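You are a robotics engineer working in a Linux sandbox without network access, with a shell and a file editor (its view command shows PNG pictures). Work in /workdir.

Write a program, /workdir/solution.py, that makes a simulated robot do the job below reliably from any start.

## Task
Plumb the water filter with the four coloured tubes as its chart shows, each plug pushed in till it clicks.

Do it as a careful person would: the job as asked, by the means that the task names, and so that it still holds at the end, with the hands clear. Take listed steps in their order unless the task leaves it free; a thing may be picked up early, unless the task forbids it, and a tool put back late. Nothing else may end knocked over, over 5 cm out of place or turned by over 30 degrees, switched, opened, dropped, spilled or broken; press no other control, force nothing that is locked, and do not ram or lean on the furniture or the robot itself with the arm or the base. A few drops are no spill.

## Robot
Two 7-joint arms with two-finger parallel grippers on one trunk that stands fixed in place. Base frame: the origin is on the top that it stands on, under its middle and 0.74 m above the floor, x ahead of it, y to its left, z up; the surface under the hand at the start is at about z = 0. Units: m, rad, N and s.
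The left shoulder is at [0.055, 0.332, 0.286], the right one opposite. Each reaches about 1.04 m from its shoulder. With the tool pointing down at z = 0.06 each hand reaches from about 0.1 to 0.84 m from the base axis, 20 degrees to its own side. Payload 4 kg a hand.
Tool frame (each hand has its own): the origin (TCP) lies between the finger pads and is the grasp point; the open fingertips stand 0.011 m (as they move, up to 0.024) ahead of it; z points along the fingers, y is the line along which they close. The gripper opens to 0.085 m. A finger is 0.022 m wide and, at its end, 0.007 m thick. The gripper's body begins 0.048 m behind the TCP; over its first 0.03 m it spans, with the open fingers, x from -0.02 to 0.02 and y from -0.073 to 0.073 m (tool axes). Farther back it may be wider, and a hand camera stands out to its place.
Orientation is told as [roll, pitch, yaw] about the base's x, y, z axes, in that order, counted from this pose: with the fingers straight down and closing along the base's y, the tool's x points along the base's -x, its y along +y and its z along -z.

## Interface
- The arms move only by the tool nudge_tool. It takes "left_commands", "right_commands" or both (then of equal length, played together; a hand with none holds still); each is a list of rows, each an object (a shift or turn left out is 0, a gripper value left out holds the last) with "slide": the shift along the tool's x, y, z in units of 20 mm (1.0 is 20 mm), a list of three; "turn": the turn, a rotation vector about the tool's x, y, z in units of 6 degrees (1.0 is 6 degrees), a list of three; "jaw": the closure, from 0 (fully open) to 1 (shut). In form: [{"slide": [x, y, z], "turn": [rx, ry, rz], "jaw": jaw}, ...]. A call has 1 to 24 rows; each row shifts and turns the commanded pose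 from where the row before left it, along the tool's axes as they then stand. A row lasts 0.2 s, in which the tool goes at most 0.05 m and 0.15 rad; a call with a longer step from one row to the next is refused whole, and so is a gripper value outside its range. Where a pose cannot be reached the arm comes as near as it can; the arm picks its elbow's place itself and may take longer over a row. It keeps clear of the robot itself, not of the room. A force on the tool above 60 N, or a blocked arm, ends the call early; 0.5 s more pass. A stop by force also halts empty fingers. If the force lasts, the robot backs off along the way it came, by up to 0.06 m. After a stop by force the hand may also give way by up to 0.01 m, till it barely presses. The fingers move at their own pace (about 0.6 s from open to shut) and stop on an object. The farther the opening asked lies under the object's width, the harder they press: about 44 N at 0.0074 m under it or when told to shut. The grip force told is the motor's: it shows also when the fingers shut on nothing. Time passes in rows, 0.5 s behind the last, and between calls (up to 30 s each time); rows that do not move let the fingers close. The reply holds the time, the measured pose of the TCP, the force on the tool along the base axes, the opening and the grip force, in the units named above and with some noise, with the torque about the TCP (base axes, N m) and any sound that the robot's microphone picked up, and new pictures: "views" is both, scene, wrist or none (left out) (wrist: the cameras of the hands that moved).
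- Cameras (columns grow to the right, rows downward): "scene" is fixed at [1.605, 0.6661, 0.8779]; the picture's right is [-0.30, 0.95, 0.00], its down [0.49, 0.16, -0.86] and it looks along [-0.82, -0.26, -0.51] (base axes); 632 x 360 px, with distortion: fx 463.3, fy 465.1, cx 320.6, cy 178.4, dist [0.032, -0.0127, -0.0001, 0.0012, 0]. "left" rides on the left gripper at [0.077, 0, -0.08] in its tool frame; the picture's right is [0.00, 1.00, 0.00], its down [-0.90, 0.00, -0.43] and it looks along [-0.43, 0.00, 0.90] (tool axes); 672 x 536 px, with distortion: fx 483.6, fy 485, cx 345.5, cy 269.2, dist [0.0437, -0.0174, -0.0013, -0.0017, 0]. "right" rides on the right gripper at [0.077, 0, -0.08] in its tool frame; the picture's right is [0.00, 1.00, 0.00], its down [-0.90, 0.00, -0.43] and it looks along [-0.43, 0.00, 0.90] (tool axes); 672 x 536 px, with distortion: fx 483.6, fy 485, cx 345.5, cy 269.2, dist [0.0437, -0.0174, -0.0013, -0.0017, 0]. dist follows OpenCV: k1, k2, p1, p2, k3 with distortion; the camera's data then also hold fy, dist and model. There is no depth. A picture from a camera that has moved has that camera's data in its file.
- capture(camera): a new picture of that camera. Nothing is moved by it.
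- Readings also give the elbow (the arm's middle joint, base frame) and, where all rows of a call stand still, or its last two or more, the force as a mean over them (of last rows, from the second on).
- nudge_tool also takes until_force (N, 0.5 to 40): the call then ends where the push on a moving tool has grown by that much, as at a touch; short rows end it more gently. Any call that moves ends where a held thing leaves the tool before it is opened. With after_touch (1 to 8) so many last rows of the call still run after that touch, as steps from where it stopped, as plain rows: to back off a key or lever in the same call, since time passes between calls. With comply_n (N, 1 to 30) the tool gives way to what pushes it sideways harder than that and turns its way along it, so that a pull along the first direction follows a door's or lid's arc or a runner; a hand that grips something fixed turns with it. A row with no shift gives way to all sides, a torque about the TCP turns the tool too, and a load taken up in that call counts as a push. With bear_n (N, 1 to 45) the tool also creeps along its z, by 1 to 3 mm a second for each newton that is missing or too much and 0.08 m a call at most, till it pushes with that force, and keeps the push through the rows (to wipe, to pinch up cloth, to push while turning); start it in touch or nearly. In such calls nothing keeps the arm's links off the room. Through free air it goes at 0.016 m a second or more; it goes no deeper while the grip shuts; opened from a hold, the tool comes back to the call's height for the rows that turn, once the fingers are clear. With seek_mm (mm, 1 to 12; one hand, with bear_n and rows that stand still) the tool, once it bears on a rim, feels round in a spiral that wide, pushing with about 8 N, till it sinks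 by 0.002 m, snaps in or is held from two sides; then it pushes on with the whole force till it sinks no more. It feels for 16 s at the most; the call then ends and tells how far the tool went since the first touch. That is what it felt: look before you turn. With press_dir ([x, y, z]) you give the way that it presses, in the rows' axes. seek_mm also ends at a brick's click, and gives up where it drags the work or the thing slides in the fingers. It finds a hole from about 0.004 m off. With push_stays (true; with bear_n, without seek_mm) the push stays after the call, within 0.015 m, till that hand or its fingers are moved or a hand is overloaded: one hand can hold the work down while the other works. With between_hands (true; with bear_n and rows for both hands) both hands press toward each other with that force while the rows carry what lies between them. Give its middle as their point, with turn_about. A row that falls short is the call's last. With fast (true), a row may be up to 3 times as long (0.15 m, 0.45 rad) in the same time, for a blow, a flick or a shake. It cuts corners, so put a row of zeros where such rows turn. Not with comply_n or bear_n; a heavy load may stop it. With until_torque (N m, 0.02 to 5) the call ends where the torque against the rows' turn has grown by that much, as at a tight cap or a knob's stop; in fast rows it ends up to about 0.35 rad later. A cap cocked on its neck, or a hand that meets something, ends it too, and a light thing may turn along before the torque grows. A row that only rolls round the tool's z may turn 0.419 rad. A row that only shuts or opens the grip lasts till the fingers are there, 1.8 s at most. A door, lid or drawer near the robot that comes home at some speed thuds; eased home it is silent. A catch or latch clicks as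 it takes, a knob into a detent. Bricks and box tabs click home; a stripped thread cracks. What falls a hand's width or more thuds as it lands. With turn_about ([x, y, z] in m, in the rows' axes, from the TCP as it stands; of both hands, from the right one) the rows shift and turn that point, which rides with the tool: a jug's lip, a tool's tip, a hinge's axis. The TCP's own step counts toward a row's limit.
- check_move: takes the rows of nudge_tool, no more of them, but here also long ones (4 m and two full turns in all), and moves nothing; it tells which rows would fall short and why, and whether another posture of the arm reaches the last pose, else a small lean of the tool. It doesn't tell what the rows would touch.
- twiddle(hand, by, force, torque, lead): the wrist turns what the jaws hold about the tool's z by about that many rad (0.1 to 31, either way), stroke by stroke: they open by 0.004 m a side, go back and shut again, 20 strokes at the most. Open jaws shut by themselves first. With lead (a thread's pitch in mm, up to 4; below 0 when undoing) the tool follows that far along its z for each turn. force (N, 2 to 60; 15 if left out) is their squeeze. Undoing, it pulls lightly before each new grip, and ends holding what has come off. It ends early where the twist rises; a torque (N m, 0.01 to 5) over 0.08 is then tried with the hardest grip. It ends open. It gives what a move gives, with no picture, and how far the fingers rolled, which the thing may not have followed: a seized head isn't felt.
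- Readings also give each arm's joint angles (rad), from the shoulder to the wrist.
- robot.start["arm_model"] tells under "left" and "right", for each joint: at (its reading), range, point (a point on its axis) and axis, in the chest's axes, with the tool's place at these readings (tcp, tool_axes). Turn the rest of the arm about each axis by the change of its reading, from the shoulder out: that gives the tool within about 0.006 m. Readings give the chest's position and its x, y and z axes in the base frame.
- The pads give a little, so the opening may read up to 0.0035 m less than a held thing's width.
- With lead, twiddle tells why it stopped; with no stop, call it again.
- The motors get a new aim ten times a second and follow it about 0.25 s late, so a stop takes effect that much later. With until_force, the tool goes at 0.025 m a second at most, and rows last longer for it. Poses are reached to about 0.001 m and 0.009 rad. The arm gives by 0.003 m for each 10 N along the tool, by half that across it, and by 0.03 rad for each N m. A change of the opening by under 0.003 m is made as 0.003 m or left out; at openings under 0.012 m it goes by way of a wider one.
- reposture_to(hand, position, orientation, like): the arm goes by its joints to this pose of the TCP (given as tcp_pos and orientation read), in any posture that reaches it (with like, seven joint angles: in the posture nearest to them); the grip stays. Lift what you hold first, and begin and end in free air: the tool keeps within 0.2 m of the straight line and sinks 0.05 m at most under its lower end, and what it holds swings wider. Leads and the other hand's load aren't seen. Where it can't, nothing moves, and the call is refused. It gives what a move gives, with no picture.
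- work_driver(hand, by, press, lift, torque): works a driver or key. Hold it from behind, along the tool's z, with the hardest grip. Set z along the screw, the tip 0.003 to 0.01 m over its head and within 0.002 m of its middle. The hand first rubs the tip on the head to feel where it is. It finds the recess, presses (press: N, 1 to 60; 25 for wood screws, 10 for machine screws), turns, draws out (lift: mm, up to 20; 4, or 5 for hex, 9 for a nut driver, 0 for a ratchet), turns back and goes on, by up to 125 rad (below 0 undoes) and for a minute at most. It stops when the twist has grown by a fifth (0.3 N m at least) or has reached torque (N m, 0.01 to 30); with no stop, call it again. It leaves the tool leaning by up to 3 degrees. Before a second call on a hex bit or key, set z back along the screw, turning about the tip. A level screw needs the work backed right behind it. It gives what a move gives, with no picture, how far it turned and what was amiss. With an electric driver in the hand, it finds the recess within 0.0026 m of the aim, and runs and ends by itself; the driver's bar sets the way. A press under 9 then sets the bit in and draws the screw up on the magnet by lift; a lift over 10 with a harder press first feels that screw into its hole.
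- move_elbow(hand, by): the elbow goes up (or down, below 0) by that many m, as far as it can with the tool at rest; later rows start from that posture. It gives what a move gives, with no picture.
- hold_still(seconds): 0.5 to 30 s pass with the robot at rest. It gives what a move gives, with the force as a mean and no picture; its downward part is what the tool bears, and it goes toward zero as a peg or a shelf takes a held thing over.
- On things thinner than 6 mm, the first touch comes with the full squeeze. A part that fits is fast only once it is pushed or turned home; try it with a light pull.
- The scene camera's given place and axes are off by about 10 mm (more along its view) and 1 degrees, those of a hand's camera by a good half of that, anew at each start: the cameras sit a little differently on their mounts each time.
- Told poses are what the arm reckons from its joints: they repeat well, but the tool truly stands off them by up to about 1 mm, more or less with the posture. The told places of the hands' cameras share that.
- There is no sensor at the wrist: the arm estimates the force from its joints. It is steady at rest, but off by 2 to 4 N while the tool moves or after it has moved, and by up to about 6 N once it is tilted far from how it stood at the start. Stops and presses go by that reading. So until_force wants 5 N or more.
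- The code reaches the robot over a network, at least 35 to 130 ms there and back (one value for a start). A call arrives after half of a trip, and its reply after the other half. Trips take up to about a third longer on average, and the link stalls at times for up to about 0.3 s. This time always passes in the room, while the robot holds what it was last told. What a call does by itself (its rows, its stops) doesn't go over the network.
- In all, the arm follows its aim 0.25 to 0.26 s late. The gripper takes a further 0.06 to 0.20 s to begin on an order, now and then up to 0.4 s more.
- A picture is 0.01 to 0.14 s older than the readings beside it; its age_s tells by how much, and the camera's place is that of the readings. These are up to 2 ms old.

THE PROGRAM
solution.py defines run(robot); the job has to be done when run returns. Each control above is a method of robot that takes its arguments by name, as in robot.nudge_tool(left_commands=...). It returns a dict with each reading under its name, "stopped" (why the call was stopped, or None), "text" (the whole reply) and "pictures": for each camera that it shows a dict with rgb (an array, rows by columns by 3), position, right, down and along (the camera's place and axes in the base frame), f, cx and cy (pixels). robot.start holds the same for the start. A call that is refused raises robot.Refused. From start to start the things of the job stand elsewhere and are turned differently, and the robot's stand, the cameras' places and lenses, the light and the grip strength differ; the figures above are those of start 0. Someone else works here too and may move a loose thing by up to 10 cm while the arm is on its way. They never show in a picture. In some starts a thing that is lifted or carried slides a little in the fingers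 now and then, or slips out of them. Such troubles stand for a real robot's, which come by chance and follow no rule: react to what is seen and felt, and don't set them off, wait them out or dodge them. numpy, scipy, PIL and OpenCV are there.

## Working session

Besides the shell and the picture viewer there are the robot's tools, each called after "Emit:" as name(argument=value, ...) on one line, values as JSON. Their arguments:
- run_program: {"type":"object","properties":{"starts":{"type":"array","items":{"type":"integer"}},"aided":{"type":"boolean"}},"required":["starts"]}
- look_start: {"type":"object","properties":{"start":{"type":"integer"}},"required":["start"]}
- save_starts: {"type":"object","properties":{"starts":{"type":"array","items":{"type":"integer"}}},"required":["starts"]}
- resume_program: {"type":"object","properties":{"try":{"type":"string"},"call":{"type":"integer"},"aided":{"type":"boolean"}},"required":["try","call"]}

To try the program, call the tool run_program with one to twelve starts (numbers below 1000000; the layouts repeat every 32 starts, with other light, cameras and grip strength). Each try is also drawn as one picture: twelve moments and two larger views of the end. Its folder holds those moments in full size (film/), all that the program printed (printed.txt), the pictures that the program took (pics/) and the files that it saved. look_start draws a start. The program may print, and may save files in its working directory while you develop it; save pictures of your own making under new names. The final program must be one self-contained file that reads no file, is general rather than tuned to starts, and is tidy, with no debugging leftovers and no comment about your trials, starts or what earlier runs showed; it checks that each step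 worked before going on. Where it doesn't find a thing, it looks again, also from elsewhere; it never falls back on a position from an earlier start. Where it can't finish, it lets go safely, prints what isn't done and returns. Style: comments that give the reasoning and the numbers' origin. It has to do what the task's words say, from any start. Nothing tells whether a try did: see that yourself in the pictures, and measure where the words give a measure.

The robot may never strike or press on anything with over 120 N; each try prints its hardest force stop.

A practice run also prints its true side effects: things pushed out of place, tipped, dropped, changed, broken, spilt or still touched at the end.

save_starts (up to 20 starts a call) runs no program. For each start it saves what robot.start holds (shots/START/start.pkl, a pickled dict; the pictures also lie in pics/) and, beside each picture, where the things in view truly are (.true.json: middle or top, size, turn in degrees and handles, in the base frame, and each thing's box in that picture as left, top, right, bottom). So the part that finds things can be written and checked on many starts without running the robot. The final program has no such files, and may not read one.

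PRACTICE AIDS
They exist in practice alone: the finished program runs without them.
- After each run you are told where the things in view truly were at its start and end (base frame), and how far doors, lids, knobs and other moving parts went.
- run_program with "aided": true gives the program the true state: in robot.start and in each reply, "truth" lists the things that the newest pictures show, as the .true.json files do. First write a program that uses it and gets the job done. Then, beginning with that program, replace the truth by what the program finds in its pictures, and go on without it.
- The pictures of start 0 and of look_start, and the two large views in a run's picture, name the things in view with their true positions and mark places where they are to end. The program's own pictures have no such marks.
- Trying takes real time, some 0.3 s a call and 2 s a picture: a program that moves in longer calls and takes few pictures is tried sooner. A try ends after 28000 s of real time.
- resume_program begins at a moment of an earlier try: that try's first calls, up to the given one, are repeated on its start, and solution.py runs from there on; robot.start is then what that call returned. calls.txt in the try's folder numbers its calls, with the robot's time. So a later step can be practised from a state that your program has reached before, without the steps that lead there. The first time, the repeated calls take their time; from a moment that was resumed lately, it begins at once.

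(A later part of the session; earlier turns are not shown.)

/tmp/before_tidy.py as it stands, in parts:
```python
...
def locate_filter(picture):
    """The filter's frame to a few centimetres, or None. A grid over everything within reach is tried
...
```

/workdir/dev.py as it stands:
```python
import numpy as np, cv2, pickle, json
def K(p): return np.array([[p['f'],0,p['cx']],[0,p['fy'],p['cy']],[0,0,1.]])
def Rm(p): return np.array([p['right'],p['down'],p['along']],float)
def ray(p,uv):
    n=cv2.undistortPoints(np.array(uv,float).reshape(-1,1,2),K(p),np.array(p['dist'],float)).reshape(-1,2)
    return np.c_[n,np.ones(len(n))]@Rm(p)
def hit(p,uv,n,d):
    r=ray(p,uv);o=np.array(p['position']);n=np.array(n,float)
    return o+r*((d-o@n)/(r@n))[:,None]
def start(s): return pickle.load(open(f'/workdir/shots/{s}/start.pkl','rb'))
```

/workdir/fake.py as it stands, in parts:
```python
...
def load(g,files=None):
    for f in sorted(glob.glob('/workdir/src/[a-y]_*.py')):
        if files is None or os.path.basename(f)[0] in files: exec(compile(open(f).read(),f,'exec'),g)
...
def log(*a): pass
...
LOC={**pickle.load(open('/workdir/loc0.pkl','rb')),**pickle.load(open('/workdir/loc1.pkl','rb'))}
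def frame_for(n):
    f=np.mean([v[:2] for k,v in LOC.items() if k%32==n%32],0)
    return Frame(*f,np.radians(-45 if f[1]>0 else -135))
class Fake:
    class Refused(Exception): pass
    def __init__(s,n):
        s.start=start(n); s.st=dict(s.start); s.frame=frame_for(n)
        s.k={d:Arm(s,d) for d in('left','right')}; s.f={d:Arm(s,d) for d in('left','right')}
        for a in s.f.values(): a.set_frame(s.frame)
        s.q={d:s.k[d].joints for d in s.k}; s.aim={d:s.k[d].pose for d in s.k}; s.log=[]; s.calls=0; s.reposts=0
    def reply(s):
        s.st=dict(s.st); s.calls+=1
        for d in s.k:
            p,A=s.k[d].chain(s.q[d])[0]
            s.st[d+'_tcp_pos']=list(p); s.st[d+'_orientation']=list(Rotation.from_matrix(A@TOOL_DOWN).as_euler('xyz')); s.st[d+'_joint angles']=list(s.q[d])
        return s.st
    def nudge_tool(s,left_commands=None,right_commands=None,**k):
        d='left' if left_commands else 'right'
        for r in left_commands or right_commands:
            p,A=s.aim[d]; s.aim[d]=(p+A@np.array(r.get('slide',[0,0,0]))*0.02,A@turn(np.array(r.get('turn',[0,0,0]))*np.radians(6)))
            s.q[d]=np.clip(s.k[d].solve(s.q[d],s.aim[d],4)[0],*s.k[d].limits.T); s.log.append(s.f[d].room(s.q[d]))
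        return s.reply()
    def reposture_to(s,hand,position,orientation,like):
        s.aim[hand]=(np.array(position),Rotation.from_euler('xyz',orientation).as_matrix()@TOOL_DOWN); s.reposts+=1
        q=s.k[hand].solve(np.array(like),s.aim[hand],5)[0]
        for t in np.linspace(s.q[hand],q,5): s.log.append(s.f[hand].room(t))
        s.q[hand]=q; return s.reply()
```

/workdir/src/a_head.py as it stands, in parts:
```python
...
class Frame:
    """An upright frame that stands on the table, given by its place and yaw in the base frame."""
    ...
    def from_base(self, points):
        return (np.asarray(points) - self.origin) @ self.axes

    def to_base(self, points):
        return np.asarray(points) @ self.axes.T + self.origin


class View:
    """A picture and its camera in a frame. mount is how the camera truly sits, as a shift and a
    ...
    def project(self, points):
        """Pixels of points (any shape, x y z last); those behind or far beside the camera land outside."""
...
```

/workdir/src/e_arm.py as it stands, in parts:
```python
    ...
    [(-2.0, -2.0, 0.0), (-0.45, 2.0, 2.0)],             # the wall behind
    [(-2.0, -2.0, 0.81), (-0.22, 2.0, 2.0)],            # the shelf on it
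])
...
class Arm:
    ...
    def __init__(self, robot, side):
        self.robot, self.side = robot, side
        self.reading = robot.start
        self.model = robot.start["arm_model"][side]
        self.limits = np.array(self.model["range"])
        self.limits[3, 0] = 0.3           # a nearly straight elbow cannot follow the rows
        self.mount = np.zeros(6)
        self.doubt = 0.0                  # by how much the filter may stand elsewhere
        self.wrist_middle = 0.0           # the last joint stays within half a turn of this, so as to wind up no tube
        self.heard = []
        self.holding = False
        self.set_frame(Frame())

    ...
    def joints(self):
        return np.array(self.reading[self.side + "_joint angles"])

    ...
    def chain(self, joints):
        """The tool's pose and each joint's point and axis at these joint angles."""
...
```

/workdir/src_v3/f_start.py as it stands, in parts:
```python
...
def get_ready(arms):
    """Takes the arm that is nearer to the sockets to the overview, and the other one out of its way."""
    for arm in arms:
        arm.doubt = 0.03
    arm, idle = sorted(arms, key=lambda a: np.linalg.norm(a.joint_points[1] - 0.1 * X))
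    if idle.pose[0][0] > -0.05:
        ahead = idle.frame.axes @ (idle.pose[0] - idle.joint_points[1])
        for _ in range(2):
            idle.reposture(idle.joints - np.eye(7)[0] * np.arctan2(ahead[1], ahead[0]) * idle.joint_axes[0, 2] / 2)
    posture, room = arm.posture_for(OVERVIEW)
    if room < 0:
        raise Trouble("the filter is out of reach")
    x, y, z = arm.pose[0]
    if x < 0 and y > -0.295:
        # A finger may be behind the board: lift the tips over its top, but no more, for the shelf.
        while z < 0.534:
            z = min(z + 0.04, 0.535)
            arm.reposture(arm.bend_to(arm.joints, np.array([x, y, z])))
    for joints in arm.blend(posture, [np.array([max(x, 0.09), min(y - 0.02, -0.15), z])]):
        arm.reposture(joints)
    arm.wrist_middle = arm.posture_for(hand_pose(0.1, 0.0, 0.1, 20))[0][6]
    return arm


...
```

View /workdir/v/a.png

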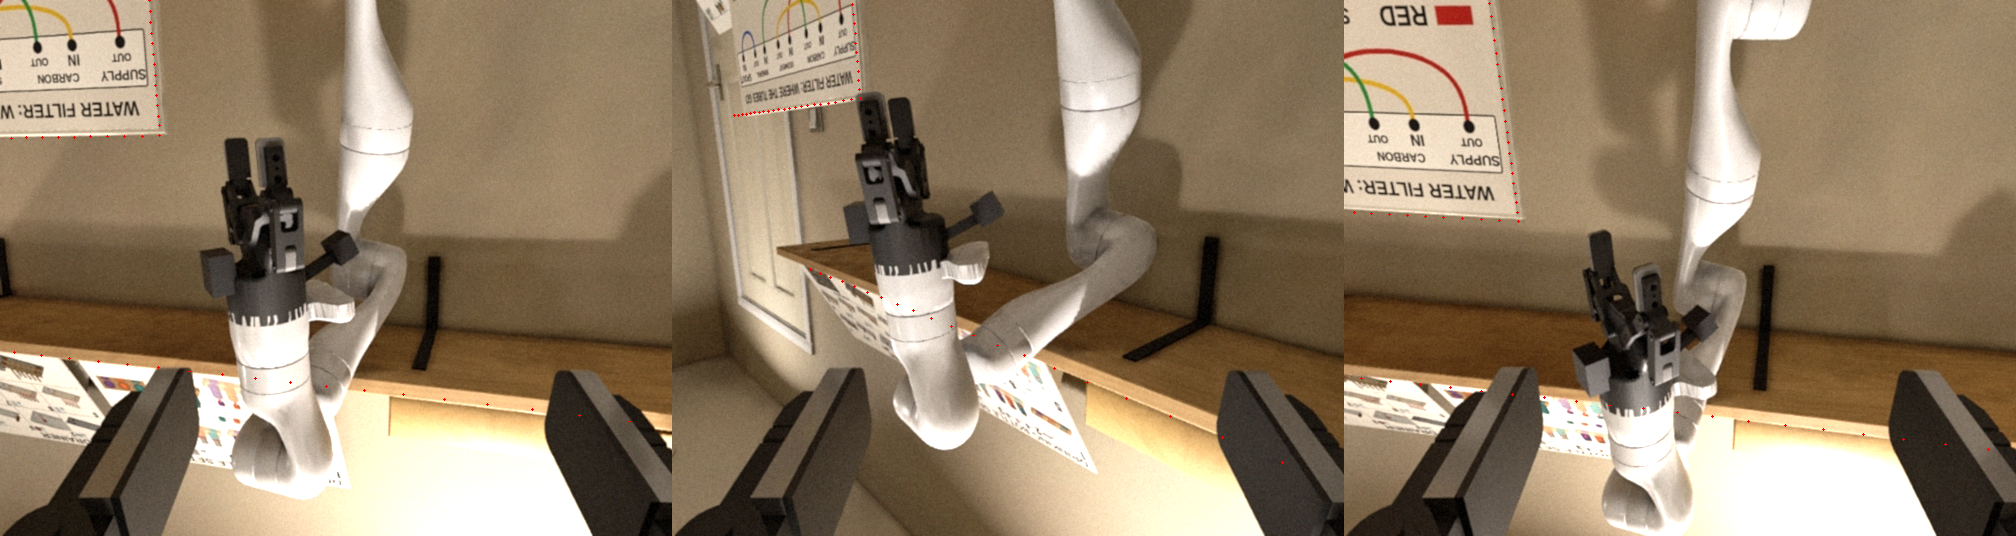

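```bash
cd /workdir && cat > t_shelf.py <<'EOF'
from fake import *
from PIL import Image
f=Frame(0.520,0.473,np.radians(-45)); ims=[]
ex,ez=map(float,sys.argv[1:3])
for n,(x0,y0) in enumerate(((340,340),(380,320),(380,360))):
    v=View(pickle.load(open(f'runs/040_start224/shelf{n}.pkl','rb')),f); print(v.position)
    im=cv2.resize(v.rgb[y0:y0+110,x0:x0+170],None,fx=4,fy=4,interpolation=cv2.INTER_CUBIC)
    for z,c in ((ez,(255,0,0)),(ez+0.018,(0,0,255))):
        for p in v.project(np.linspace((ex,-.8,z),(ex,.3,z),90)): cv2.circle(im,tuple(int(x) for x in (p+.5-(x0,y0))*4),2,c,-1)
    ims.append(im)
Image.fromarray(np.hstack(ims)).save('v/a.png')
EOF
python t_shelf.py -0.22 0.792
```

```text
[ 0.345 -0.525  0.546]
[ 0.188 -0.747  0.561]
[ 0.336 -0.465  0.379]
```

View /workdir/v/a.png

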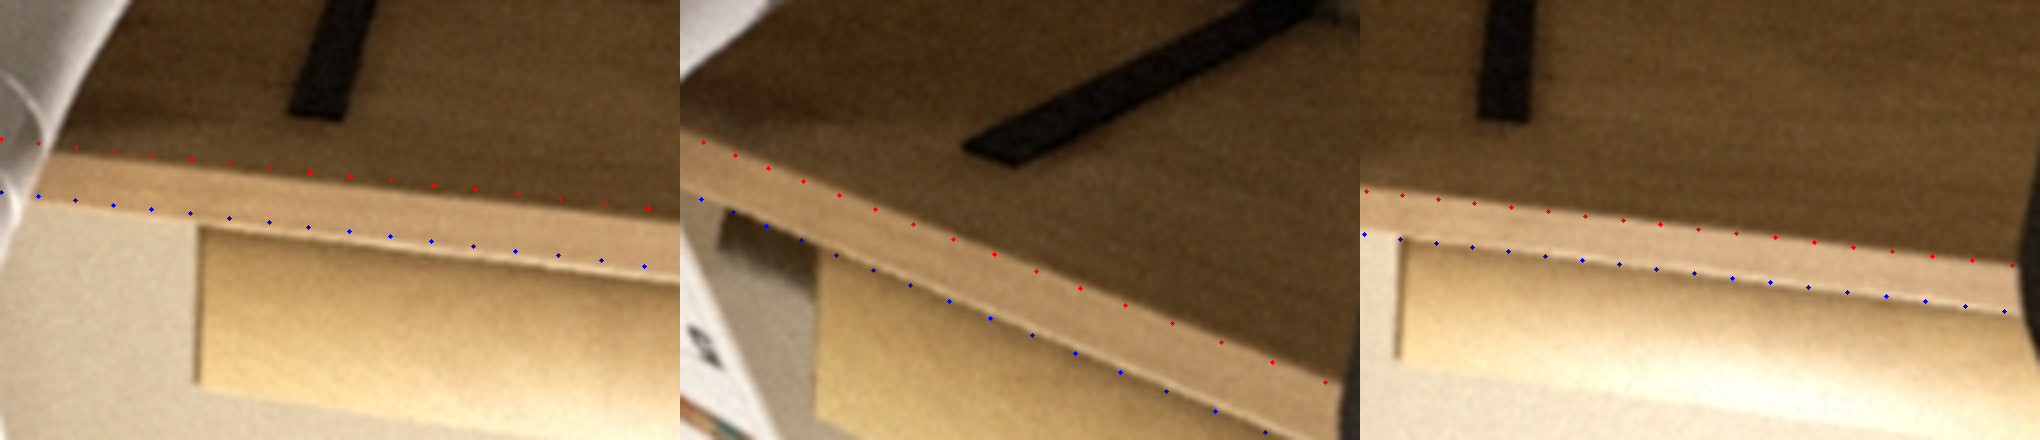

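```bash
cd /workdir && python - <<'EOF'
import glob,collections,numpy as np,pickle
D=collections.defaultdict(list)
for f in glob.glob('runs/0[23]*_start*/log.txt'):
    c=[l for l in open(f) if l.startswith('CAL')]
    if len(c)>2: D[int(f.split('start')[1].split('/')[0])%32].append([float(x) for x in c[-1].split()[1:4]])
T={k:np.median(v,0) for k,v in D.items()}
for k in sorted(T): print(k,len(D[k]),T[k][:2].round(3),np.degrees(T[k][2]).round(1)%360,end=' | ')
pickle.dump(T,open('trueframes.pkl','wb'))
EOF
```

```text
0 2 [0.521 0.472] 314.9 | 1 4 [0.521 0.472] 315.0 | 2 2 [0.521 0.472] 314.9 | 3 2 [0.521 0.472] 314.7 | 4 2 [0.522 0.471] 315.1 | 5 3 [0.522 0.471] 315.0 | 6 1 [0.52  0.471] 314.8 | 7 2 [0.521 0.472] 315.0 | 8 1 [ 0.508 -0.484] 225.1 | 9 2 [0.521 0.471] 315.0 | 10 2 [ 0.542 -0.45 ] 225.0 | 11 5 [0.521 0.472] 315.0 | 12 2 [ 0.507 -0.485] 225.1 | 13 2 [0.521 0.472] 315.0 | 14 2 [ 0.542 -0.45 ] 225.0 | 15 3 [0.521 0.473] 315.2 | 16 2 [ 0.543 -0.45 ] 224.9 | 17 4 [0.52  0.472] 315.0 | 18 2 [0.521 0.472] 315.1 | 19 4 [0.521 0.472] 315.1 | 20 2 [0.52  0.472] 315.0 | 21 2 [ 0.507 -0.486] 224.8 | 22 3 [ 0.542 -0.452] 225.0 | 23 5 [0.521 0.471] 314.8 | 24 5 [0.521 0.472] 315.0 | 25 5 [ 0.543 -0.451] 225.0 | 26 3 [ 0.508 -0.485] 225.0 | 27 2 [0.521 0.472] 315.1 | 28 3 [0.521 0.471] 315.0 | 29 2 [ 0.505 -0.486] 225.0 | 30 5 [0.521 0.472] 315.0 | 31 2 [0.521 0.471] 315.0 | 
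```

Emit:
save_starts(starts=[1000,1001,1002,1003,1004,1005,1006,1007,1008,1009,1010,1011,1012,1013,1014,1015,1016,1017,1018,1019])

```text
shots/1000: start.pkl, pics/000_scene.true.json, pics/000_right.true.json, pics/000_left.true.json
shots/1001: start.pkl, pics/000_scene.true.json, pics/000_right.true.json, pics/000_left.true.json
shots/1002: start.pkl, pics/000_scene.true.json, pics/000_right.true.json, pics/000_left.true.json
shots/1003: start.pkl, pics/000_scene.true.json, pics/000_right.true.json, pics/000_left.true.json
shots/1004: start.pkl, pics/000_scene.true.json, pics/000_right.true.json, pics/000_left.true.json
shots/1005: start.pkl, pics/000_scene.true.json, pics/000_right.true.json, pics/000_left.true.json
shots/1006: start.pkl, pics/000_scene.true.json, pics/000_right.true.json, pics/000_left.true.json
shots/1007: start.pkl, pics/000_scene.true.json, pics/000_right.true.json, pics/000_left.true.json
shots/1008: start.pkl, pics/000_scene.true.json, pics/000_right.true.json, pics/000_left.true.json
shots/1009: start.pkl, pics/000_scene.true.json, pics/000_right.true.json, pics/000_left.true.json
shots/1010: start.pkl, pics/000_scene.true.json, pics/000_right.true.json, pics/000_left.true.json
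shots/1011: start.pkl, pics/000_scene.true.json, pics/000_right.true.json, pics/000_left.true.json
shots/1012: start.pkl, pics/000_scene.true.json, pics/000_right.true.json, pics/000_left.true.json
shots/1013: start.pkl, pics/000_scene.true.json, pics/000_right.true.json, pics/000_left.true.json
shots/1014: start.pkl, pics/000_scene.true.json, pics/000_right.true.json, pics/000_left.true.json
shots/1015: start.pkl, pics/000_scene.true.json, pics/000_right.true.json, pics/000_left.true.json
shots/1016: start.pkl, pics/000_scene.true.json, pics/000_right.true.json, pics/000_left.true.json
shots/1017: start.pkl, pics/000_scene.true.json, pics/000_right.true.json, pics/000_left.true.json
shots/1018: start.pkl, pics/000_scene.true.json, pics/000_right.true.json, pics/000_left.true.json
shots/1019: start.pkl, pics/000_scene.true.json, pics/000_right.true.json, pics/000_left.true.json
```

Emit:
save_starts(starts=[1020,1021,1022,1023,1024,1025,1026,1027,1028,1029,1030,1031,1032,1033,1034,1035,1036,1037,1038,1039])

```text
shots/1020: start.pkl, pics/000_scene.true.json, pics/000_right.true.json, pics/000_left.true.json
shots/1021: start.pkl, pics/000_scene.true.json, pics/000_right.true.json, pics/000_left.true.json
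shots/1022: start.pkl, pics/000_scene.true.json, pics/000_right.true.json, pics/000_left.true.json
shots/1023: start.pkl, pics/000_scene.true.json, pics/000_right.true.json, pics/000_left.true.json
shots/1024: start.pkl, pics/000_scene.true.json, pics/000_right.true.json, pics/000_left.true.json
shots/1025: start.pkl, pics/000_scene.true.json, pics/000_right.true.json, pics/000_left.true.json
shots/1026: start.pkl, pics/000_scene.true.json, pics/000_right.true.json, pics/000_left.true.json
shots/1027: start.pkl, pics/000_scene.true.json, pics/000_right.true.json, pics/000_left.true.json
shots/1028: start.pkl, pics/000_scene.true.json, pics/000_right.true.json, pics/000_left.true.json
shots/1029: start.pkl, pics/000_scene.true.json, pics/000_right.true.json, pics/000_left.true.json
shots/1030: start.pkl, pics/000_scene.true.json, pics/000_right.true.json, pics/000_left.true.json
shots/1031: start.pkl, pics/000_scene.true.json, pics/000_right.true.json, pics/000_left.true.json
shots/1032: start.pkl, pics/000_scene.true.json, pics/000_right.true.json, pics/000_left.true.json
shots/1033: start.pkl, pics/000_scene.true.json, pics/000_right.true.json, pics/000_left.true.json
shots/1034: start.pkl, pics/000_scene.true.json, pics/000_right.true.json, pics/000_left.true.json
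shots/1035: start.pkl, pics/000_scene.true.json, pics/000_right.true.json, pics/000_left.true.json
shots/1036: start.pkl, pics/000_scene.true.json, pics/000_right.true.json, pics/000_left.true.json
shots/1037: start.pkl, pics/000_scene.true.json, pics/000_right.true.json, pics/000_left.true.json
shots/1038: start.pkl, pics/000_scene.true.json, pics/000_right.true.json, pics/000_left.true.json
shots/1039: start.pkl, pics/000_scene.true.json, pics/000_right.true.json, pics/000_left.true.json
```

```bash
cd /workdir && sed -i 's/\[(-2.0, -2.0, 0.81), (-0.22, 2.0, 2.0)\]/[(-2.0, -2.0, 0.79), (-0.22, 2.0, 2.0)]/' src/e_arm.py && python - <<'EOF'
import re
s=open('/workdir/fake.py').read()
a=s.index('def frame_for'); b=s.index('class Fake')
s=s[:a]+'''TRUE=pickle.load(open('/workdir/trueframes.pkl','rb'))
def frame_for(n): return Frame(*TRUE[n%32])
'''+s[b:]
open('/workdir/fake.py','w').write(s)
EOF
cat > t_post.py <<'EOF'
from fake import *
import os
rows=[]
R=pickle.load(open('rough.pkl','rb')) if os.path.exists('rough.pkl') else {}
for n in sorted(map(int,os.listdir('shots'))):
    r=Fake(n)
    if n not in R:
        fr=locate_filter(r.start['pictures']['scene']); R[n]=None if fr is None else fr.numbers
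    side='left' if r.frame.numbers[1]>0 else 'right'; a=r.f[side]; (p,A),pts,h=a.chain(a.joints)
    lo=pts[3]+np.linspace(0,1,30)[:,None]*(pts[5]-pts[3])
    shelf=np.linalg.norm(np.maximum(np.c_[lo[:,0]+.22,.792-lo[:,2]],0),axis=1).min()-0.046
    e=r.frame.from_base(Frame(*R[n]).to_base(np.array([-0.09,-0.22,0])))-(-0.09,-0.22,0) if R[n] is not None else np.full(3,np.nan)
    if side=='left': rows.append((p[1],n,side[0],p.round(3),a.joints.round(2),'elb',pts[3].round(2),'shelf %.3f'%shelf,'err',e[:2].round(3)))
    else: rows.append((9+p[1],n,side[0],p.round(3),a.joints.round(2),'elb',pts[3].round(2),'shelf %.3f'%shelf,'err',e[:2].round(3)))
pickle.dump(R,open('rough.pkl','wb'))
for r in sorted(rows,key=lambda r:r[0]): print(*r[1:])
EOF
time python t_post.py | sed 's/  */ /g; s/\[ /[/g; s/0\././g'
```

```text
37 l [-.078 -.329 .509] [.93 -.32 .39 1.43 .13 2. 2.64] elb [-.35 -.4 .69] shelf -.008 err [-.008 .022]
1015 l [-.084 -.329 .501] [.95 -.35 .39 1.47 .14 1.99 2.62] elb [-.36 -.4 .68] shelf -.006 err [.01 .008]
23 l [-.078 -.329 .499] [.78 -.31 .32 1.47 .1 1.96 2.71] elb [-.35 -.42 .69] shelf -.004 err [.017 -.016]
15 l [-.068 -.328 .481] [.9 -.32 .38 1.53 .12 1.91 2.64] elb [-.35 -.4 .69] shelf .008 err [.003 -.022]
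47 l [-.041 -.327 .523] [1.08 -.24 .51 1.33 .13 2.02 2.62] elb [-.32 -.39 .7 ] shelf -.002 err [.01 .007]
24 l [-.061 -.327 .46 ] [.88 -.32 .37 1.6 .12 1.83 2.65] elb [-.35 -.41 .69] shelf .019 err [-.006 -.014]
9 l [-.064 -.327 .46 ] [1.34 -.41 .57 1.61 .23 1.88 2.4 ] elb [-.36 -.33 .67] shelf .023 err [-.005 .01 ]
1020 l [-.064 -.327 .506] [.7 -.26 .28 1.42 .08 1.97 2.74] elb [-.33 -.43 .69] shelf -.003 err [.017 .006]
17 l [-.073 -.327 .491] [1.13 -.36 .48 1.5 .18 1.96 2.53] elb [-.36 -.37 .68] shelf .003 err [.016 . ]
224 l [-.059 -.326 .51 ] [1.2 -.32 .54 1.41 .18 2. 2.53] elb [-.34 -.37 .69] shelf -.002 err [.024 -.047]
5 l [-.051 -.326 .46 ] [.92 -.3 .4 1.59 .12 1.83 2.64] elb [-.34 -.41 .69] shelf .020 err [-.007 .012]
13 l [-.047 -.326 .46 ] [.93 -.29 .41 1.58 .12 1.82 2.64] elb [-.34 -.4 .69] shelf .021 err [. .]
1025 l [-.054 -.326 .46 ] [.98 -.31 .43 1.59 .13 1.83 2.61] elb [-.35 -.4 .69] shelf .021 err [-.005 -.012]
107 l [-.055 -.326 .46 ] [.95 -.31 .42 1.59 .13 1.83 2.62] elb [-.35 -.4 .69] shelf .020 err [-.011 .01 ]
39 l [-.049 -.326 .485] [1.52 -.4 .66 1.5 .26 1.96 2.34] elb [-.34 -.31 .68] shelf .017 err [-.016 -.032]
75 l [-.051 -.326 .46 ] [.92 -.3 .4 1.59 .12 1.83 2.64] elb [-.35 -.4 .69] shelf .020 err [.024 .004]
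28 l [-.051 -.326 .46 ] [1.21 -.35 .54 1.59 .18 1.85 2.5 ] elb [-.35 -.36 .68] shelf .023 err [.001 -.014]
1011 l [-.049 -.326 .46 ] [1.18 -.34 .54 1.59 .18 1.84 2.52] elb [-.35 -.37 .68] shelf .022 err [-.016 .037]
65 l [-.051 -.326 .501] [1.17 -.3 .53 1.43 .16 1.96 2.55] elb [-.34 -.37 .69] shelf .003 err [.008 .017]
49 l [-.053 -.326 .505] [1.21 -.31 .55 1.42 .17 1.98 2.53] elb [-.34 -.37 .69] shelf .002 err [-.003 -.018]
139 l [-.046 -.326 .46 ] [.93 -.29 .41 1.58 .12 1.82 2.64] elb [-.34 -.4 .69] shelf .021 err [.007 -.028]
1009 l [-.056 -.326 .525] [1.17 -.29 .53 1.34 .16 2.04 2.56] elb [-.33 -.38 .69] shelf -.007 err [.009 .011]
32 l [-.049 -.326 .523] [.89 -.24 .4 1.34 .1 2.02 2.68] elb [-.32 -.41 .7 ] shelf -.005 err [.012 .004]
1030 l [-.052 -.326 .46 ] [1.23 -.36 .55 1.59 .19 1.85 2.48] elb [-.35 -.36 .68] shelf .023 err [-.017 .018]
27 l [-.042 -.325 .506] [1.13 -.26 .53 1.4 .14 1.97 2.58] elb [-.32 -.38 .69] shelf .004 err [-. .013]
6 l [-.05 -.325 .489] [1.18 -.32 .53 1.48 .17 1.93 2.53] elb [-.34 -.37 .69] shelf .009 err [-.008 -. ]
31 l [-.05 -.325 .46 ] [1.22 -.35 .55 1.59 .18 1.85 2.5 ] elb [-.35 -.36 .68] shelf .023 err [-.006 -.011]
1031 l [-.043 -.325 .46 ] [.94 -.28 .42 1.58 .12 1.82 2.63] elb [-.34 -.4 .69] shelf .021 err [.01 .015]
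1035 l [-.042 -.325 .46 ] [1.17 -.32 .54 1.58 .17 1.83 2.53] elb [-.34 -.37 .69] shelf .023 err [.017 .019]
35 l [-.131 -.253 .516] [-1.19 -.26 -.53 1.35 -.14 2.01 -2.53] elb [-.19 -.53 .69] shelf .024 err [-.012 .039]
18 l [-.13 -.252 .521] [-.81 -.22 -.33 1.33 -.08 2.01 -2.69] elb [-.23 -.52 .7 ] shelf .003 err [.006 -.003]
19 l [-.132 -.252 .523] [-.83 -.22 -.33 1.33 -.08 2.02 -2.68] elb [-.23 -.52 .7 ] shelf .002 err [.008 .013]
1033 l [-.13 -.252 .506] [-.82 -.23 -.34 1.39 -.08 1.97 -2.68] elb [-.23 -.52 .69] shelf .009 err [-.029 . ]
1022 l [-.125 -.251 .504] [-1.02 -.25 -.46 1.4 -.12 1.96 -2.62] elb [-.21 -.53 .69] shelf .020 err [.029 .034]
1027 l [-.115 -.251 .48 ] [-.8 -.24 -.37 1.48 -.09 1.88 -2.72] elb [-.23 -.53 .69] shelf .023 err [-.033 .018]
1012 l [-.124 -.251 .5 ] [-.82 -.23 -.35 1.41 -.09 1.95 -2.7 ] elb [-.23 -.52 .69] shelf .013 err [.005 .024]
7 l [-.123 -.25 .46 ] [-1.18 -.3 -.55 1.56 -.16 1.84 -2.53] elb [-.18 -.55 .69] shelf .046 err [.01 -.007]
1019 l [-.123 -.25 .46 ] [-1.18 -.3 -.55 1.56 -.16 1.84 -2.53] elb [-.18 -.55 .69] shelf .046 err [-.007 .013]
1 l [-.119 -.25 .46 ] [-.9 -.26 -.41 1.56 -.11 1.82 -2.66] elb [-.22 -.54 .69] shelf .034 err [-.028 .026]
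152 l [-.121 -.25 .46 ] [-1.17 -.3 -.55 1.56 -.16 1.84 -2.54] elb [-.18 -.55 .69] shelf .046 err [-.016 .009]
119 l [-.12 -.25 .46] [-1.17 -.3 -.55 1.56 -.16 1.84 -2.55] elb [-.18 -.55 .69] shelf .047 err [-. -.032]
1028 l [-.121 -.25 .46 ] [-.96 -.27 -.44 1.56 -.12 1.83 -2.64] elb [-.21 -.54 .69] shelf .036 err [-.004 .008]
115 l [-.118 -.25 .491] [-1.02 -.25 -.49 1.44 -.12 1.92 -2.64] elb [-.21 -.53 .69] shelf .027 err [.003 -.003]
1001 l [-.118 -.25 .46 ] [-1.16 -.3 -.56 1.55 -.16 1.84 -2.56] elb [-.19 -.55 .69] shelf .047 err [-.035 .012]
1026 l [-.117 -.25 .491] [-1.11 -.26 -.54 1.44 -.14 1.93 -2.61] elb [-.2 -.53 .69] shelf .033 err [-.004 -.031]
55 l [-.116 -.25 .46 ] [-.89 -.26 -.41 1.56 -.11 1.82 -2.68] elb [-.22 -.54 .69] shelf .034 err [.002 .008]
56 l [-.115 -.249 .46 ] [-.95 -.26 -.46 1.55 -.12 1.82 -2.66] elb [-.21 -.54 .69] shelf .037 err [.026 .012]
4 l [-.115 -.249 .505] [-1.15 -.25 -.58 1.38 -.14 1.97 -2.62] elb [-.2 -.53 .69] shelf .029 err [-.003 -.002]
50 l [-.103 -.249 .459] [-.91 -.24 -.48 1.54 -.11 1.82 -2.72] elb [-.22 -.53 .69] shelf .037 err [-.01 -.004]
1005 l [-.115 -.249 .489] [-1.02 -.24 -.5 1.44 -.12 1.92 -2.66] elb [-.21 -.53 .69] shelf .028 err [-.021 .025]
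34 l [-.111 -.248 .46 ] [-.86 -.25 -.41 1.55 -.1 1.82 -2.71] elb [-.22 -.53 .69] shelf .034 err [.017 .009]
1016 l [-.109 -.248 .507] [-.79 -.2 -.39 1.36 -.08 1.96 -2.77] elb [-.23 -.51 .7 ] shelf .014 err [.002 .003]
33 l [-.115 -.248 .503] [-.99 -.23 -.48 1.39 -.12 1.95 -2.67] elb [-.21 -.52 .69] shelf .022 err [-.018 -.008]
3 l [-.104 -.248 .46 ] [-1.18 -.28 -.61 1.54 -.17 1.83 -2.6 ] elb [-.18 -.54 .69] shelf .053 err [.007 -.014]
0 l [-.107 -.248 .511] [-1.13 -.23 -.6 1.34 -.14 1.99 -2.66] elb [-.2 -.52 .7 ] shelf .028 err [-.03 -.032]
36 l [-.104 -.248 .46 ] [-1.22 -.29 -.64 1.53 -.18 1.84 -2.59] elb [-.18 -.54 .69] shelf .054 err [-.012 -.014]
97 l [-.105 -.248 .505] [-.97 -.21 -.51 1.37 -.11 1.96 -2.72] elb [-.22 -.52 .7 ] shelf .023 err [.014 .017]
123 l [-.104 -.248 .46 ] [-.95 -.25 -.49 1.54 -.12 1.82 -2.7 ] elb [-.22 -.53 .69] shelf .038 err [-.031 -.012]
1039 l [-.097 -.247 .46 ] [-.97 -.24 -.54 1.53 -.13 1.82 -2.72] elb [-.21 -.53 .69] shelf .040 err [.023 -.001]
45 l [-.102 -.247 .46 ] [-.92 -.24 -.48 1.54 -.12 1.82 -2.72] elb [-.22 -.53 .69] shelf .037 err [-.005 -.011]
1003 l [-.101 -.247 .499] [-.79 -.2 -.42 1.39 -.09 1.93 -2.79] elb [-.23 -.51 .7 ] shelf .018 err [.003 -.003]
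52 l [-.105 -.247 .46 ] [-.82 -.24 -.41 1.54 -.1 1.81 -2.75] elb [-.23 -.53 .69] shelf .033 err [-.035 -.009]
11 l [-.104 -.247 .46 ] [-1.11 -.27 -.58 1.54 -.15 1.83 -2.64] elb [-.2 -.54 .69] shelf .047 err [.018 .004]
41 l [-.1 -.247 .461] [-1.1 -.26 -.59 1.53 -.15 1.83 -2.66] elb [-.2 -.54 .69] shelf .046 err [-.001 .007]
1024 l [-.096 -.247 .46 ] [-1.27 -.29 -.69 1.53 -.19 1.84 -2.59] elb [-.17 -.54 .69] shelf .060 err [-.024 -.009]
62 l [-.096 -.247 .46 ] [-1.22 -.28 -.67 1.53 -.18 1.83 -2.62] elb [-.18 -.54 .69] shelf .056 err [.032 .015]
109 l [-.087 -.245 .482] [-1.36 -.28 -.77 1.43 -.21 1.91 -2.6 ] elb [-.17 -.53 .69] shelf .059 err [-.005 .028]
1010 l [-.085 -.245 .488] [-.79 -.18 -.48 1.41 -.09 1.89 -2.84] elb [-.23 -.51 .7 ] shelf .025 err [-.002 -.007]
1023 l [-.055 -.243 .538] [1.06 -.16 .86 1.19 .13 2.05 2.99] elb [-.28 -.4 .7 ] shelf -.004 err [.008 -.006]
63 l [-.104 -.163 .481] [-.29 -.03 .06 1.33 . 1.84 -2.79] elb [-.24 -.43 .71] shelf .017 err [.009 .003]
59 l [-.097 -.162 .46 ] [-.32 -.04 .02 1.4 . 1.77 -2.8 ] elb [-.24 -.44 .71] shelf .025 err [.038 -.003]
1007 l [-.09 -.162 .46 ] [-.23 -.03 .08 1.4 . 1.77 -2.83] elb [-.24 -.43 .71] shelf .026 err [-.003 .004]
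77 l [-.095 -.162 .46 ] [-.32 -.03 .01 1.4 . 1.77 -2.81] elb [-.24 -.44 .71] shelf .026 err [.006 .02 ]
1029 l [-.096 -.162 .482] [-.19 -.02 .14 1.32 . 1.84 -2.81] elb [-.24 -.43 .71] shelf .019 err [-.012 -.011]
126 l [-.098 -.162 .46 ] [-.38 -.03 -.04 1.4 -. 1.77 -2.8 ] elb [-.24 -.44 .71] shelf .025 err [-.008 .013]
60 l [-.094 -.162 .46 ] [-.25 -.03 .07 1.4 . 1.77 -2.82] elb [-.24 -.43 .71] shelf .026 err [.003 .006]
91 l [-.163 -.088 .46 ] [-.17 .08 .49 1.29 -.04 1.78 -2.49] elb [-.21 -.39 .71] shelf .013 err [-.009 .006]
30 l [-.086 -.078 .459] [.17 .18 .76 1.21 -.13 1.8 -2.59] elb [-.16 -.37 .7 ] shelf .062 err [.017 .015]
20 l [-.09 -.077 .46 ] [-.14 .16 .36 1.2 -.06 1.79 -2.66] elb [-.19 -.37 .7 ] shelf .047 err [.009 -.026]
51 l [-.091 -.077 .461] [-.04 .16 .48 1.2 -.08 1.79 -2.64] elb [-.18 -.37 .7 ] shelf .049 err [-.003 .014]
38 l [-.088 -.077 .459] [-.14 .16 .35 1.2 -.06 1.79 -2.67] elb [-.19 -.37 .7 ] shelf .048 err [-.002 -.014]
43 l [-.09 -.076 .46 ] [-.11 .16 .4 1.2 -.06 1.79 -2.66] elb [-.19 -.37 .7 ] shelf .048 err [.009 -.024]
2 l [-.089 .001 .459] [-.18 .37 .55 .94 -.2 1.87 -2.51] elb [-.14 -.29 .68] shelf .079 err [.014 -.025]
1037 l [-.182 .036 .46 ] [-.54 .4 .3 .87 -.12 1.89 -2.36] elb [-.19 -.26 .67] shelf -.002 err [-.002 -.016]
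25 r [.102 -.329 .504] [1.29 -.37 .54 1.45 .21 2.01 2.45] elb [.38 -.35 .68] shelf .276 err [.006 -.002]
1014 r [.086 -.327 .526] [1.18 -.29 .53 1.34 .17 2.05 2.56] elb [.36 -.38 .69] shelf .261 err [-.002 .022]
10 r [.101 -.326 .507] [1.28 -.37 .54 1.44 .21 2.02 2.46] elb [.38 -.35 .68] shelf .275 err [-.002 .002]
8 r [.038 -.326 .502] [1.14 -.31 .51 1.44 .16 1.97 2.56] elb [.32 -.38 .69] shelf .212 err [-.006 -.01 ]
44 r [.036 -.326 .506] [1.16 -.3 .52 1.42 .16 1.99 2.55] elb [.32 -.38 .69] shelf .209 err [.027 -.006]
42 r [.086 -.325 .52 ] [1.21 -.3 .55 1.36 .17 2.03 2.54] elb [.36 -.37 .69] shelf .260 err [.014 .034]
1000 r [.027 -.325 .46 ] [1.35 -.36 .61 1.58 .22 1.85 2.44] elb [.33 -.34 .68] shelf .202 err [-.013 -.017]
57 r [.148 -.251 .507] [-1.19 -.26 -.58 1.37 -.15 1.98 -2.58] elb [.22 -.53 .69] shelf .322 err [.009 -.029]
12 r [.102 -.25 .511] [-1.18 -.26 -.56 1.36 -.15 1.99 -2.57] elb [.17 -.53 .69] shelf .276 err [.008 .001]
1017 r [.144 -.25 .497] [-1. -.24 -.5 1.41 -.12 1.94 -2.66] elb [.24 -.53 .69] shelf .318 err [-.008 -.01 ]
1032 r [.078 -.246 .503] [-1.27 -.25 -.71 1.36 -.18 1.96 -2.62] elb [.16 -.52 .69] shelf .253 err [.006 .032]
1004 r [.077 -.246 .496] [-1.28 -.26 -.7 1.39 -.18 1.95 -2.62] elb [.16 -.53 .69] shelf .251 err [-.018 -.005]
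54 r [.095 -.244 .46 ] [-1.3 -.26 -.84 1.49 -.2 1.83 -2.71] elb [.21 -.53 .69] shelf .270 err [-.012 .012]
29 r [.07 -.244 .483] [-1.35 -.28 -.75 1.43 -.2 1.91 -2.6 ] elb [.15 -.53 .69] shelf .244 err [-.015 .013]
14 r [.104 -.244 .485] [-1.36 -.26 -.83 1.4 -.2 1.91 -2.67] elb [.2 -.52 .69] shelf .278 err [-.002 -.005]
1008 r [.092 -.243 .46 ] [-1.42 -.28 -.9 1.48 -.23 1.84 -2.66] elb [.19 -.53 .69] shelf .268 err [-.012 .005]
53 r [.032 -.242 .461] [1.39 -.35 .91 1.51 .28 1.84 2.7 ] elb [.32 -.34 .68] shelf .208 err [-.012 .008]
1013 r [.035 -.242 .46 ] [1.38 -.36 .9 1.51 .29 1.85 2.7 ] elb [.32 -.34 .68] shelf .210 err [-.002 -.006]
1034 r [.09 -.241 .46 ] [-1.3 -.25 -.86 1.48 -.19 1.82 -2.74] elb [.21 -.52 .69] shelf .266 err [.011 -.011]
48 r [.179 -.17 .46 ] [-.88 -.09 -.33 1.45 -.03 1.78 -2.6 ] elb [.26 -.47 .7 ] shelf .354 err [-.011 -.004]
1021 r [.117 -.168 .46 ] [-.87 -.08 -.36 1.44 -.03 1.78 -2.63] elb [.21 -.46 .7 ] shelf .292 err [.01 .018]
21 r [.108 -.166 .46 ] [-.81 -.07 -.34 1.43 -.02 1.78 -2.67] elb [.21 -.46 .71] shelf .283 err [.008 -.017]
26 r [.105 -.166 .46 ] [-.63 -.06 -.19 1.43 -.01 1.78 -2.7 ] elb [.22 -.45 .71] shelf .279 err [-.006 -.005]
58 r [.099 -.165 .46 ] [-.56 -.05 -.15 1.42 -.01 1.78 -2.74] elb [.22 -.45 .71] shelf .274 err [-.017 -.008]
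16 r [.15 -.164 .46 ] [-.65 -.06 -.22 1.42 -.01 1.77 -2.72] elb [.27 -.45 .71] shelf .325 err [-.008 -.015]
1036 r [.087 -.162 .46 ] [-.49 -.04 -.11 1.41 -.01 1.77 -2.77] elb [.22 -.44 .71] shelf .263 err [-.027 -.009]
40 r [.083 -.162 .46 ] [-.38 -.04 -.03 1.41 -. 1.77 -2.79] elb [.22 -.44 .71] shelf .258 err [-.012 .015]
1018 r [.074 -.162 .46 ] [-.28 -.03 .04 1.4 . 1.77 -2.82] elb [.22 -.44 .71] shelf .249 err [.005 -.008]
1038 r [.129 -.162 .461] [-.35 -.04 -.01 1.4 . 1.77 -2.8 ] elb [.27 -.44 .71] shelf .304 err [.014 .001]
1006 r [.128 -.161 .461] [-.35 -.04 -.01 1.4 . 1.77 -2.8 ] elb [.27 -.44 .71] shelf .303 err [-.02 .004]
46 r [.123 -.161 .46 ] [-.3 -.03 .03 1.4 . 1.77 -2.82] elb [.27 -.43 .71] shelf .299 err [.011 .003]
22 r [.11 -.161 .46 ] [-.15 -.02 .14 1.39 . 1.77 -2.85] elb [.26 -.43 .71] shelf .285 err [.002 .003]
61 r [.067 -.16 .46 ] [-.18 -.03 .13 1.4 . 1.77 -2.83] elb [.21 -.43 .71] shelf .242 err [-.012 .001]
1002 r [.157 -.125 .46 ] [-.12 .01 .35 1.36 -. 1.77 -2.66] elb [.26 -.42 .71] shelf .331 err [-. -.02]
real	4m45.174s
user	5m27.319s
sys	0m15.450s
```

```bash
cd /workdir && python - <<'EOF'
from fake import *
r=Fake(0); print(r.start['arm_model']['left']['range'])
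E=[]
for f in glob.glob('runs/0[23]*_start*/log.txt'):
    c=[l for l in open(f) if l.startswith('overview')]
    n=int(f.split('start')[1].split('/')[0])
    if c:
        v=eval(c[0][9:c[0].index(']')+1]); E.append(np.r_[frame_for(n).from_base(np.array([v[0],v[1],0]))[:2],float(c[0].split()[-1])])
E=np.array(E); print(len(E),E.mean(0),E.std(0),np.abs(E).max(0),E[:,2].min())
# idle arm's start poses
for n in sorted(map(int,os.listdir('shots')))[:34]:
    r=Fake(n); side='right' if r.frame.numbers[1]>0 else 'left'; a=r.f[side]; (p,A),pts,h=a.chain(a.joints); print(n,side[0],p.round(2),a.joints.round(1),pts[1].round(2))
EOF
```

```text
[[-3.05433, 3.05433], [-2.19911, 2.19911], [-3.05433, 3.05433], [0.03491, 2.53073], [-3.05433, 3.05433], [-2.04204, 2.04204], [-3.05433, 3.05433]]
88 [ 0.002 -0.002 10.08 ] [0.008 0.007 0.866] [ 0.021  0.019 13.308] 9.428313998342368
0 r [ 0.18 -0.39  0.46] [ 0.9  0.5  0.   0.6 -0.   2.   2.2] [ 0.25 -0.89  0.29]
1 r [ 0.19 -0.4   0.48] [ 0.9  0.5  0.   0.6 -0.   2.   2.3] [ 0.25 -0.89  0.29]
2 r [ 0.22 -0.42  0.46] [ 0.8  0.4 -0.   0.8  0.   1.9  2.3] [ 0.25 -0.89  0.29]
3 r [ 0.2  -0.4   0.46] [ 0.9  0.5  0.   0.7 -0.   1.9  2.3] [ 0.25 -0.89  0.29]
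4 r [ 0.19 -0.4   0.46] [ 0.9  0.5  0.   0.7 -0.   1.9  2.3] [ 0.24 -0.89  0.29]
5 r [ 0.21 -0.42  0.46] [ 0.8  0.4 -0.   0.8  0.   1.9  2.3] [ 0.25 -0.89  0.29]
6 r [ 0.22 -0.43  0.46] [ 0.8  0.4  0.   0.9 -0.   1.9  2.3] [ 0.25 -0.89  0.29]
7 r [ 0.2  -0.41  0.46] [ 0.9  0.5  0.   0.7 -0.   1.9  2.3] [ 0.25 -0.89  0.29]
8 l [-0.42 -0.63  0.39] [ 1.3 -0.5  0.5  2.   0.5  1.2  2.3] [-0.27 -0.89  0.29]
9 r [ 0.22 -0.42  0.49] [ 0.9  0.5  0.1  0.7 -0.   2.   2.3] [ 0.25 -0.89  0.29]
10 l [-0.37 -0.63  0.39] [ 2.1 -0.5  1.2  1.6  0.5  1.7  2.3] [-0.21 -0.89  0.29]
11 r [ 0.18 -0.39  0.46] [ 0.9  0.5  0.1  0.7 -0.   2.   2.3] [ 0.25 -0.89  0.29]
12 l [-0.43 -0.63  0.39] [ 1.3 -0.5  0.5  2.   0.5  1.2  2.3] [-0.27 -0.89  0.29]
13 r [ 0.18 -0.39  0.46] [ 0.9  0.5  0.1  0.6 -0.   2.   2.3] [ 0.25 -0.89  0.29]
14 l [-0.15 -0.39  0.46] [ 0.9  0.5 -0.   0.7  0.   2.   2.2] [-0.22 -0.89  0.29]
15 r [ 0.18 -0.4   0.46] [ 0.9  0.5  0.   0.7 -0.   2.   2.2] [ 0.24 -0.89  0.29]
16 l [-0.18 -0.42  0.46] [ 0.9  0.4  0.1  0.8 -0.   1.9  2.3] [-0.21 -0.89  0.29]
17 r [ 0.22 -0.43  0.49] [ 0.8  0.4 -0.   0.7  0.   2.   2.3] [ 0.25 -0.89  0.29]
18 r [ 0.23 -0.44  0.46] [ 0.8  0.4  0.   0.9 -0.   1.9  2.3] [ 0.25 -0.89  0.29]
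19 r [ 0.22 -0.43  0.46] [ 0.8  0.4  0.   0.9 -0.   1.9  2.3] [ 0.25 -0.89  0.29]
20 r [ 0.21 -0.41  0.46] [ 0.9  0.5  0.   0.8 -0.   1.9  2.3] [ 0.25 -0.89  0.29]
21 l [-0.42 -0.63  0.46] [ 1.  -0.4  0.4  1.8  0.3  1.3  2.5] [-0.26 -0.89  0.29]
22 l [-0.18 -0.41  0.46] [ 0.8  0.5 -0.   0.8  0.   1.9  2.3] [-0.22 -0.89  0.29]
23 r [ 0.22 -0.43  0.46] [ 0.8  0.4  0.   0.8 -0.   1.9  2.3] [ 0.25 -0.89  0.29]
24 r [ 0.2  -0.41  0.46] [ 0.9  0.5  0.   0.7 -0.   1.9  2.3] [ 0.25 -0.89  0.29]
25 l [-0.15 -0.39  0.46] [ 0.7  0.6 -0.5  0.6  0.3  2.   2.1] [-0.22 -0.89  0.29]
26 l [-0.42 -0.63  0.46] [ 0.9 -0.4  0.3  1.8  0.3  1.3  2.6] [-0.27 -0.89  0.29]
27 r [ 0.19 -0.4   0.46] [ 0.9  0.5  0.   0.7 -0.   1.9  2.3] [ 0.25 -0.89  0.29]
28 r [ 0.18 -0.39  0.46] [ 0.9  0.5  0.   0.7 -0.   2.   2.2] [ 0.25 -0.89  0.29]
29 l [-0.43 -0.63  0.48] [ 0.5 -0.4  0.2  1.7  0.1  1.3  2.8] [-0.27 -0.89  0.29]
30 r [ 0.22 -0.43  0.48] [ 0.8  0.4 -0.   0.7  0.   2.   2.3] [ 0.25 -0.89  0.29]
31 r [ 0.22 -0.43  0.46] [ 0.8  0.4  0.   0.9 -0.   1.9  2.3] [ 0.25 -0.89  0.29]
32 r [ 0.23 -0.43  0.46] [ 0.8  0.4  0.   0.9 -0.   1.9  2.3] [ 0.25 -0.89  0.29]
33 r [ 0.2  -0.41  0.48] [ 0.9  0.5  0.   0.6 -0.   2.   2.3] [ 0.25 -0.89  0.29]
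```

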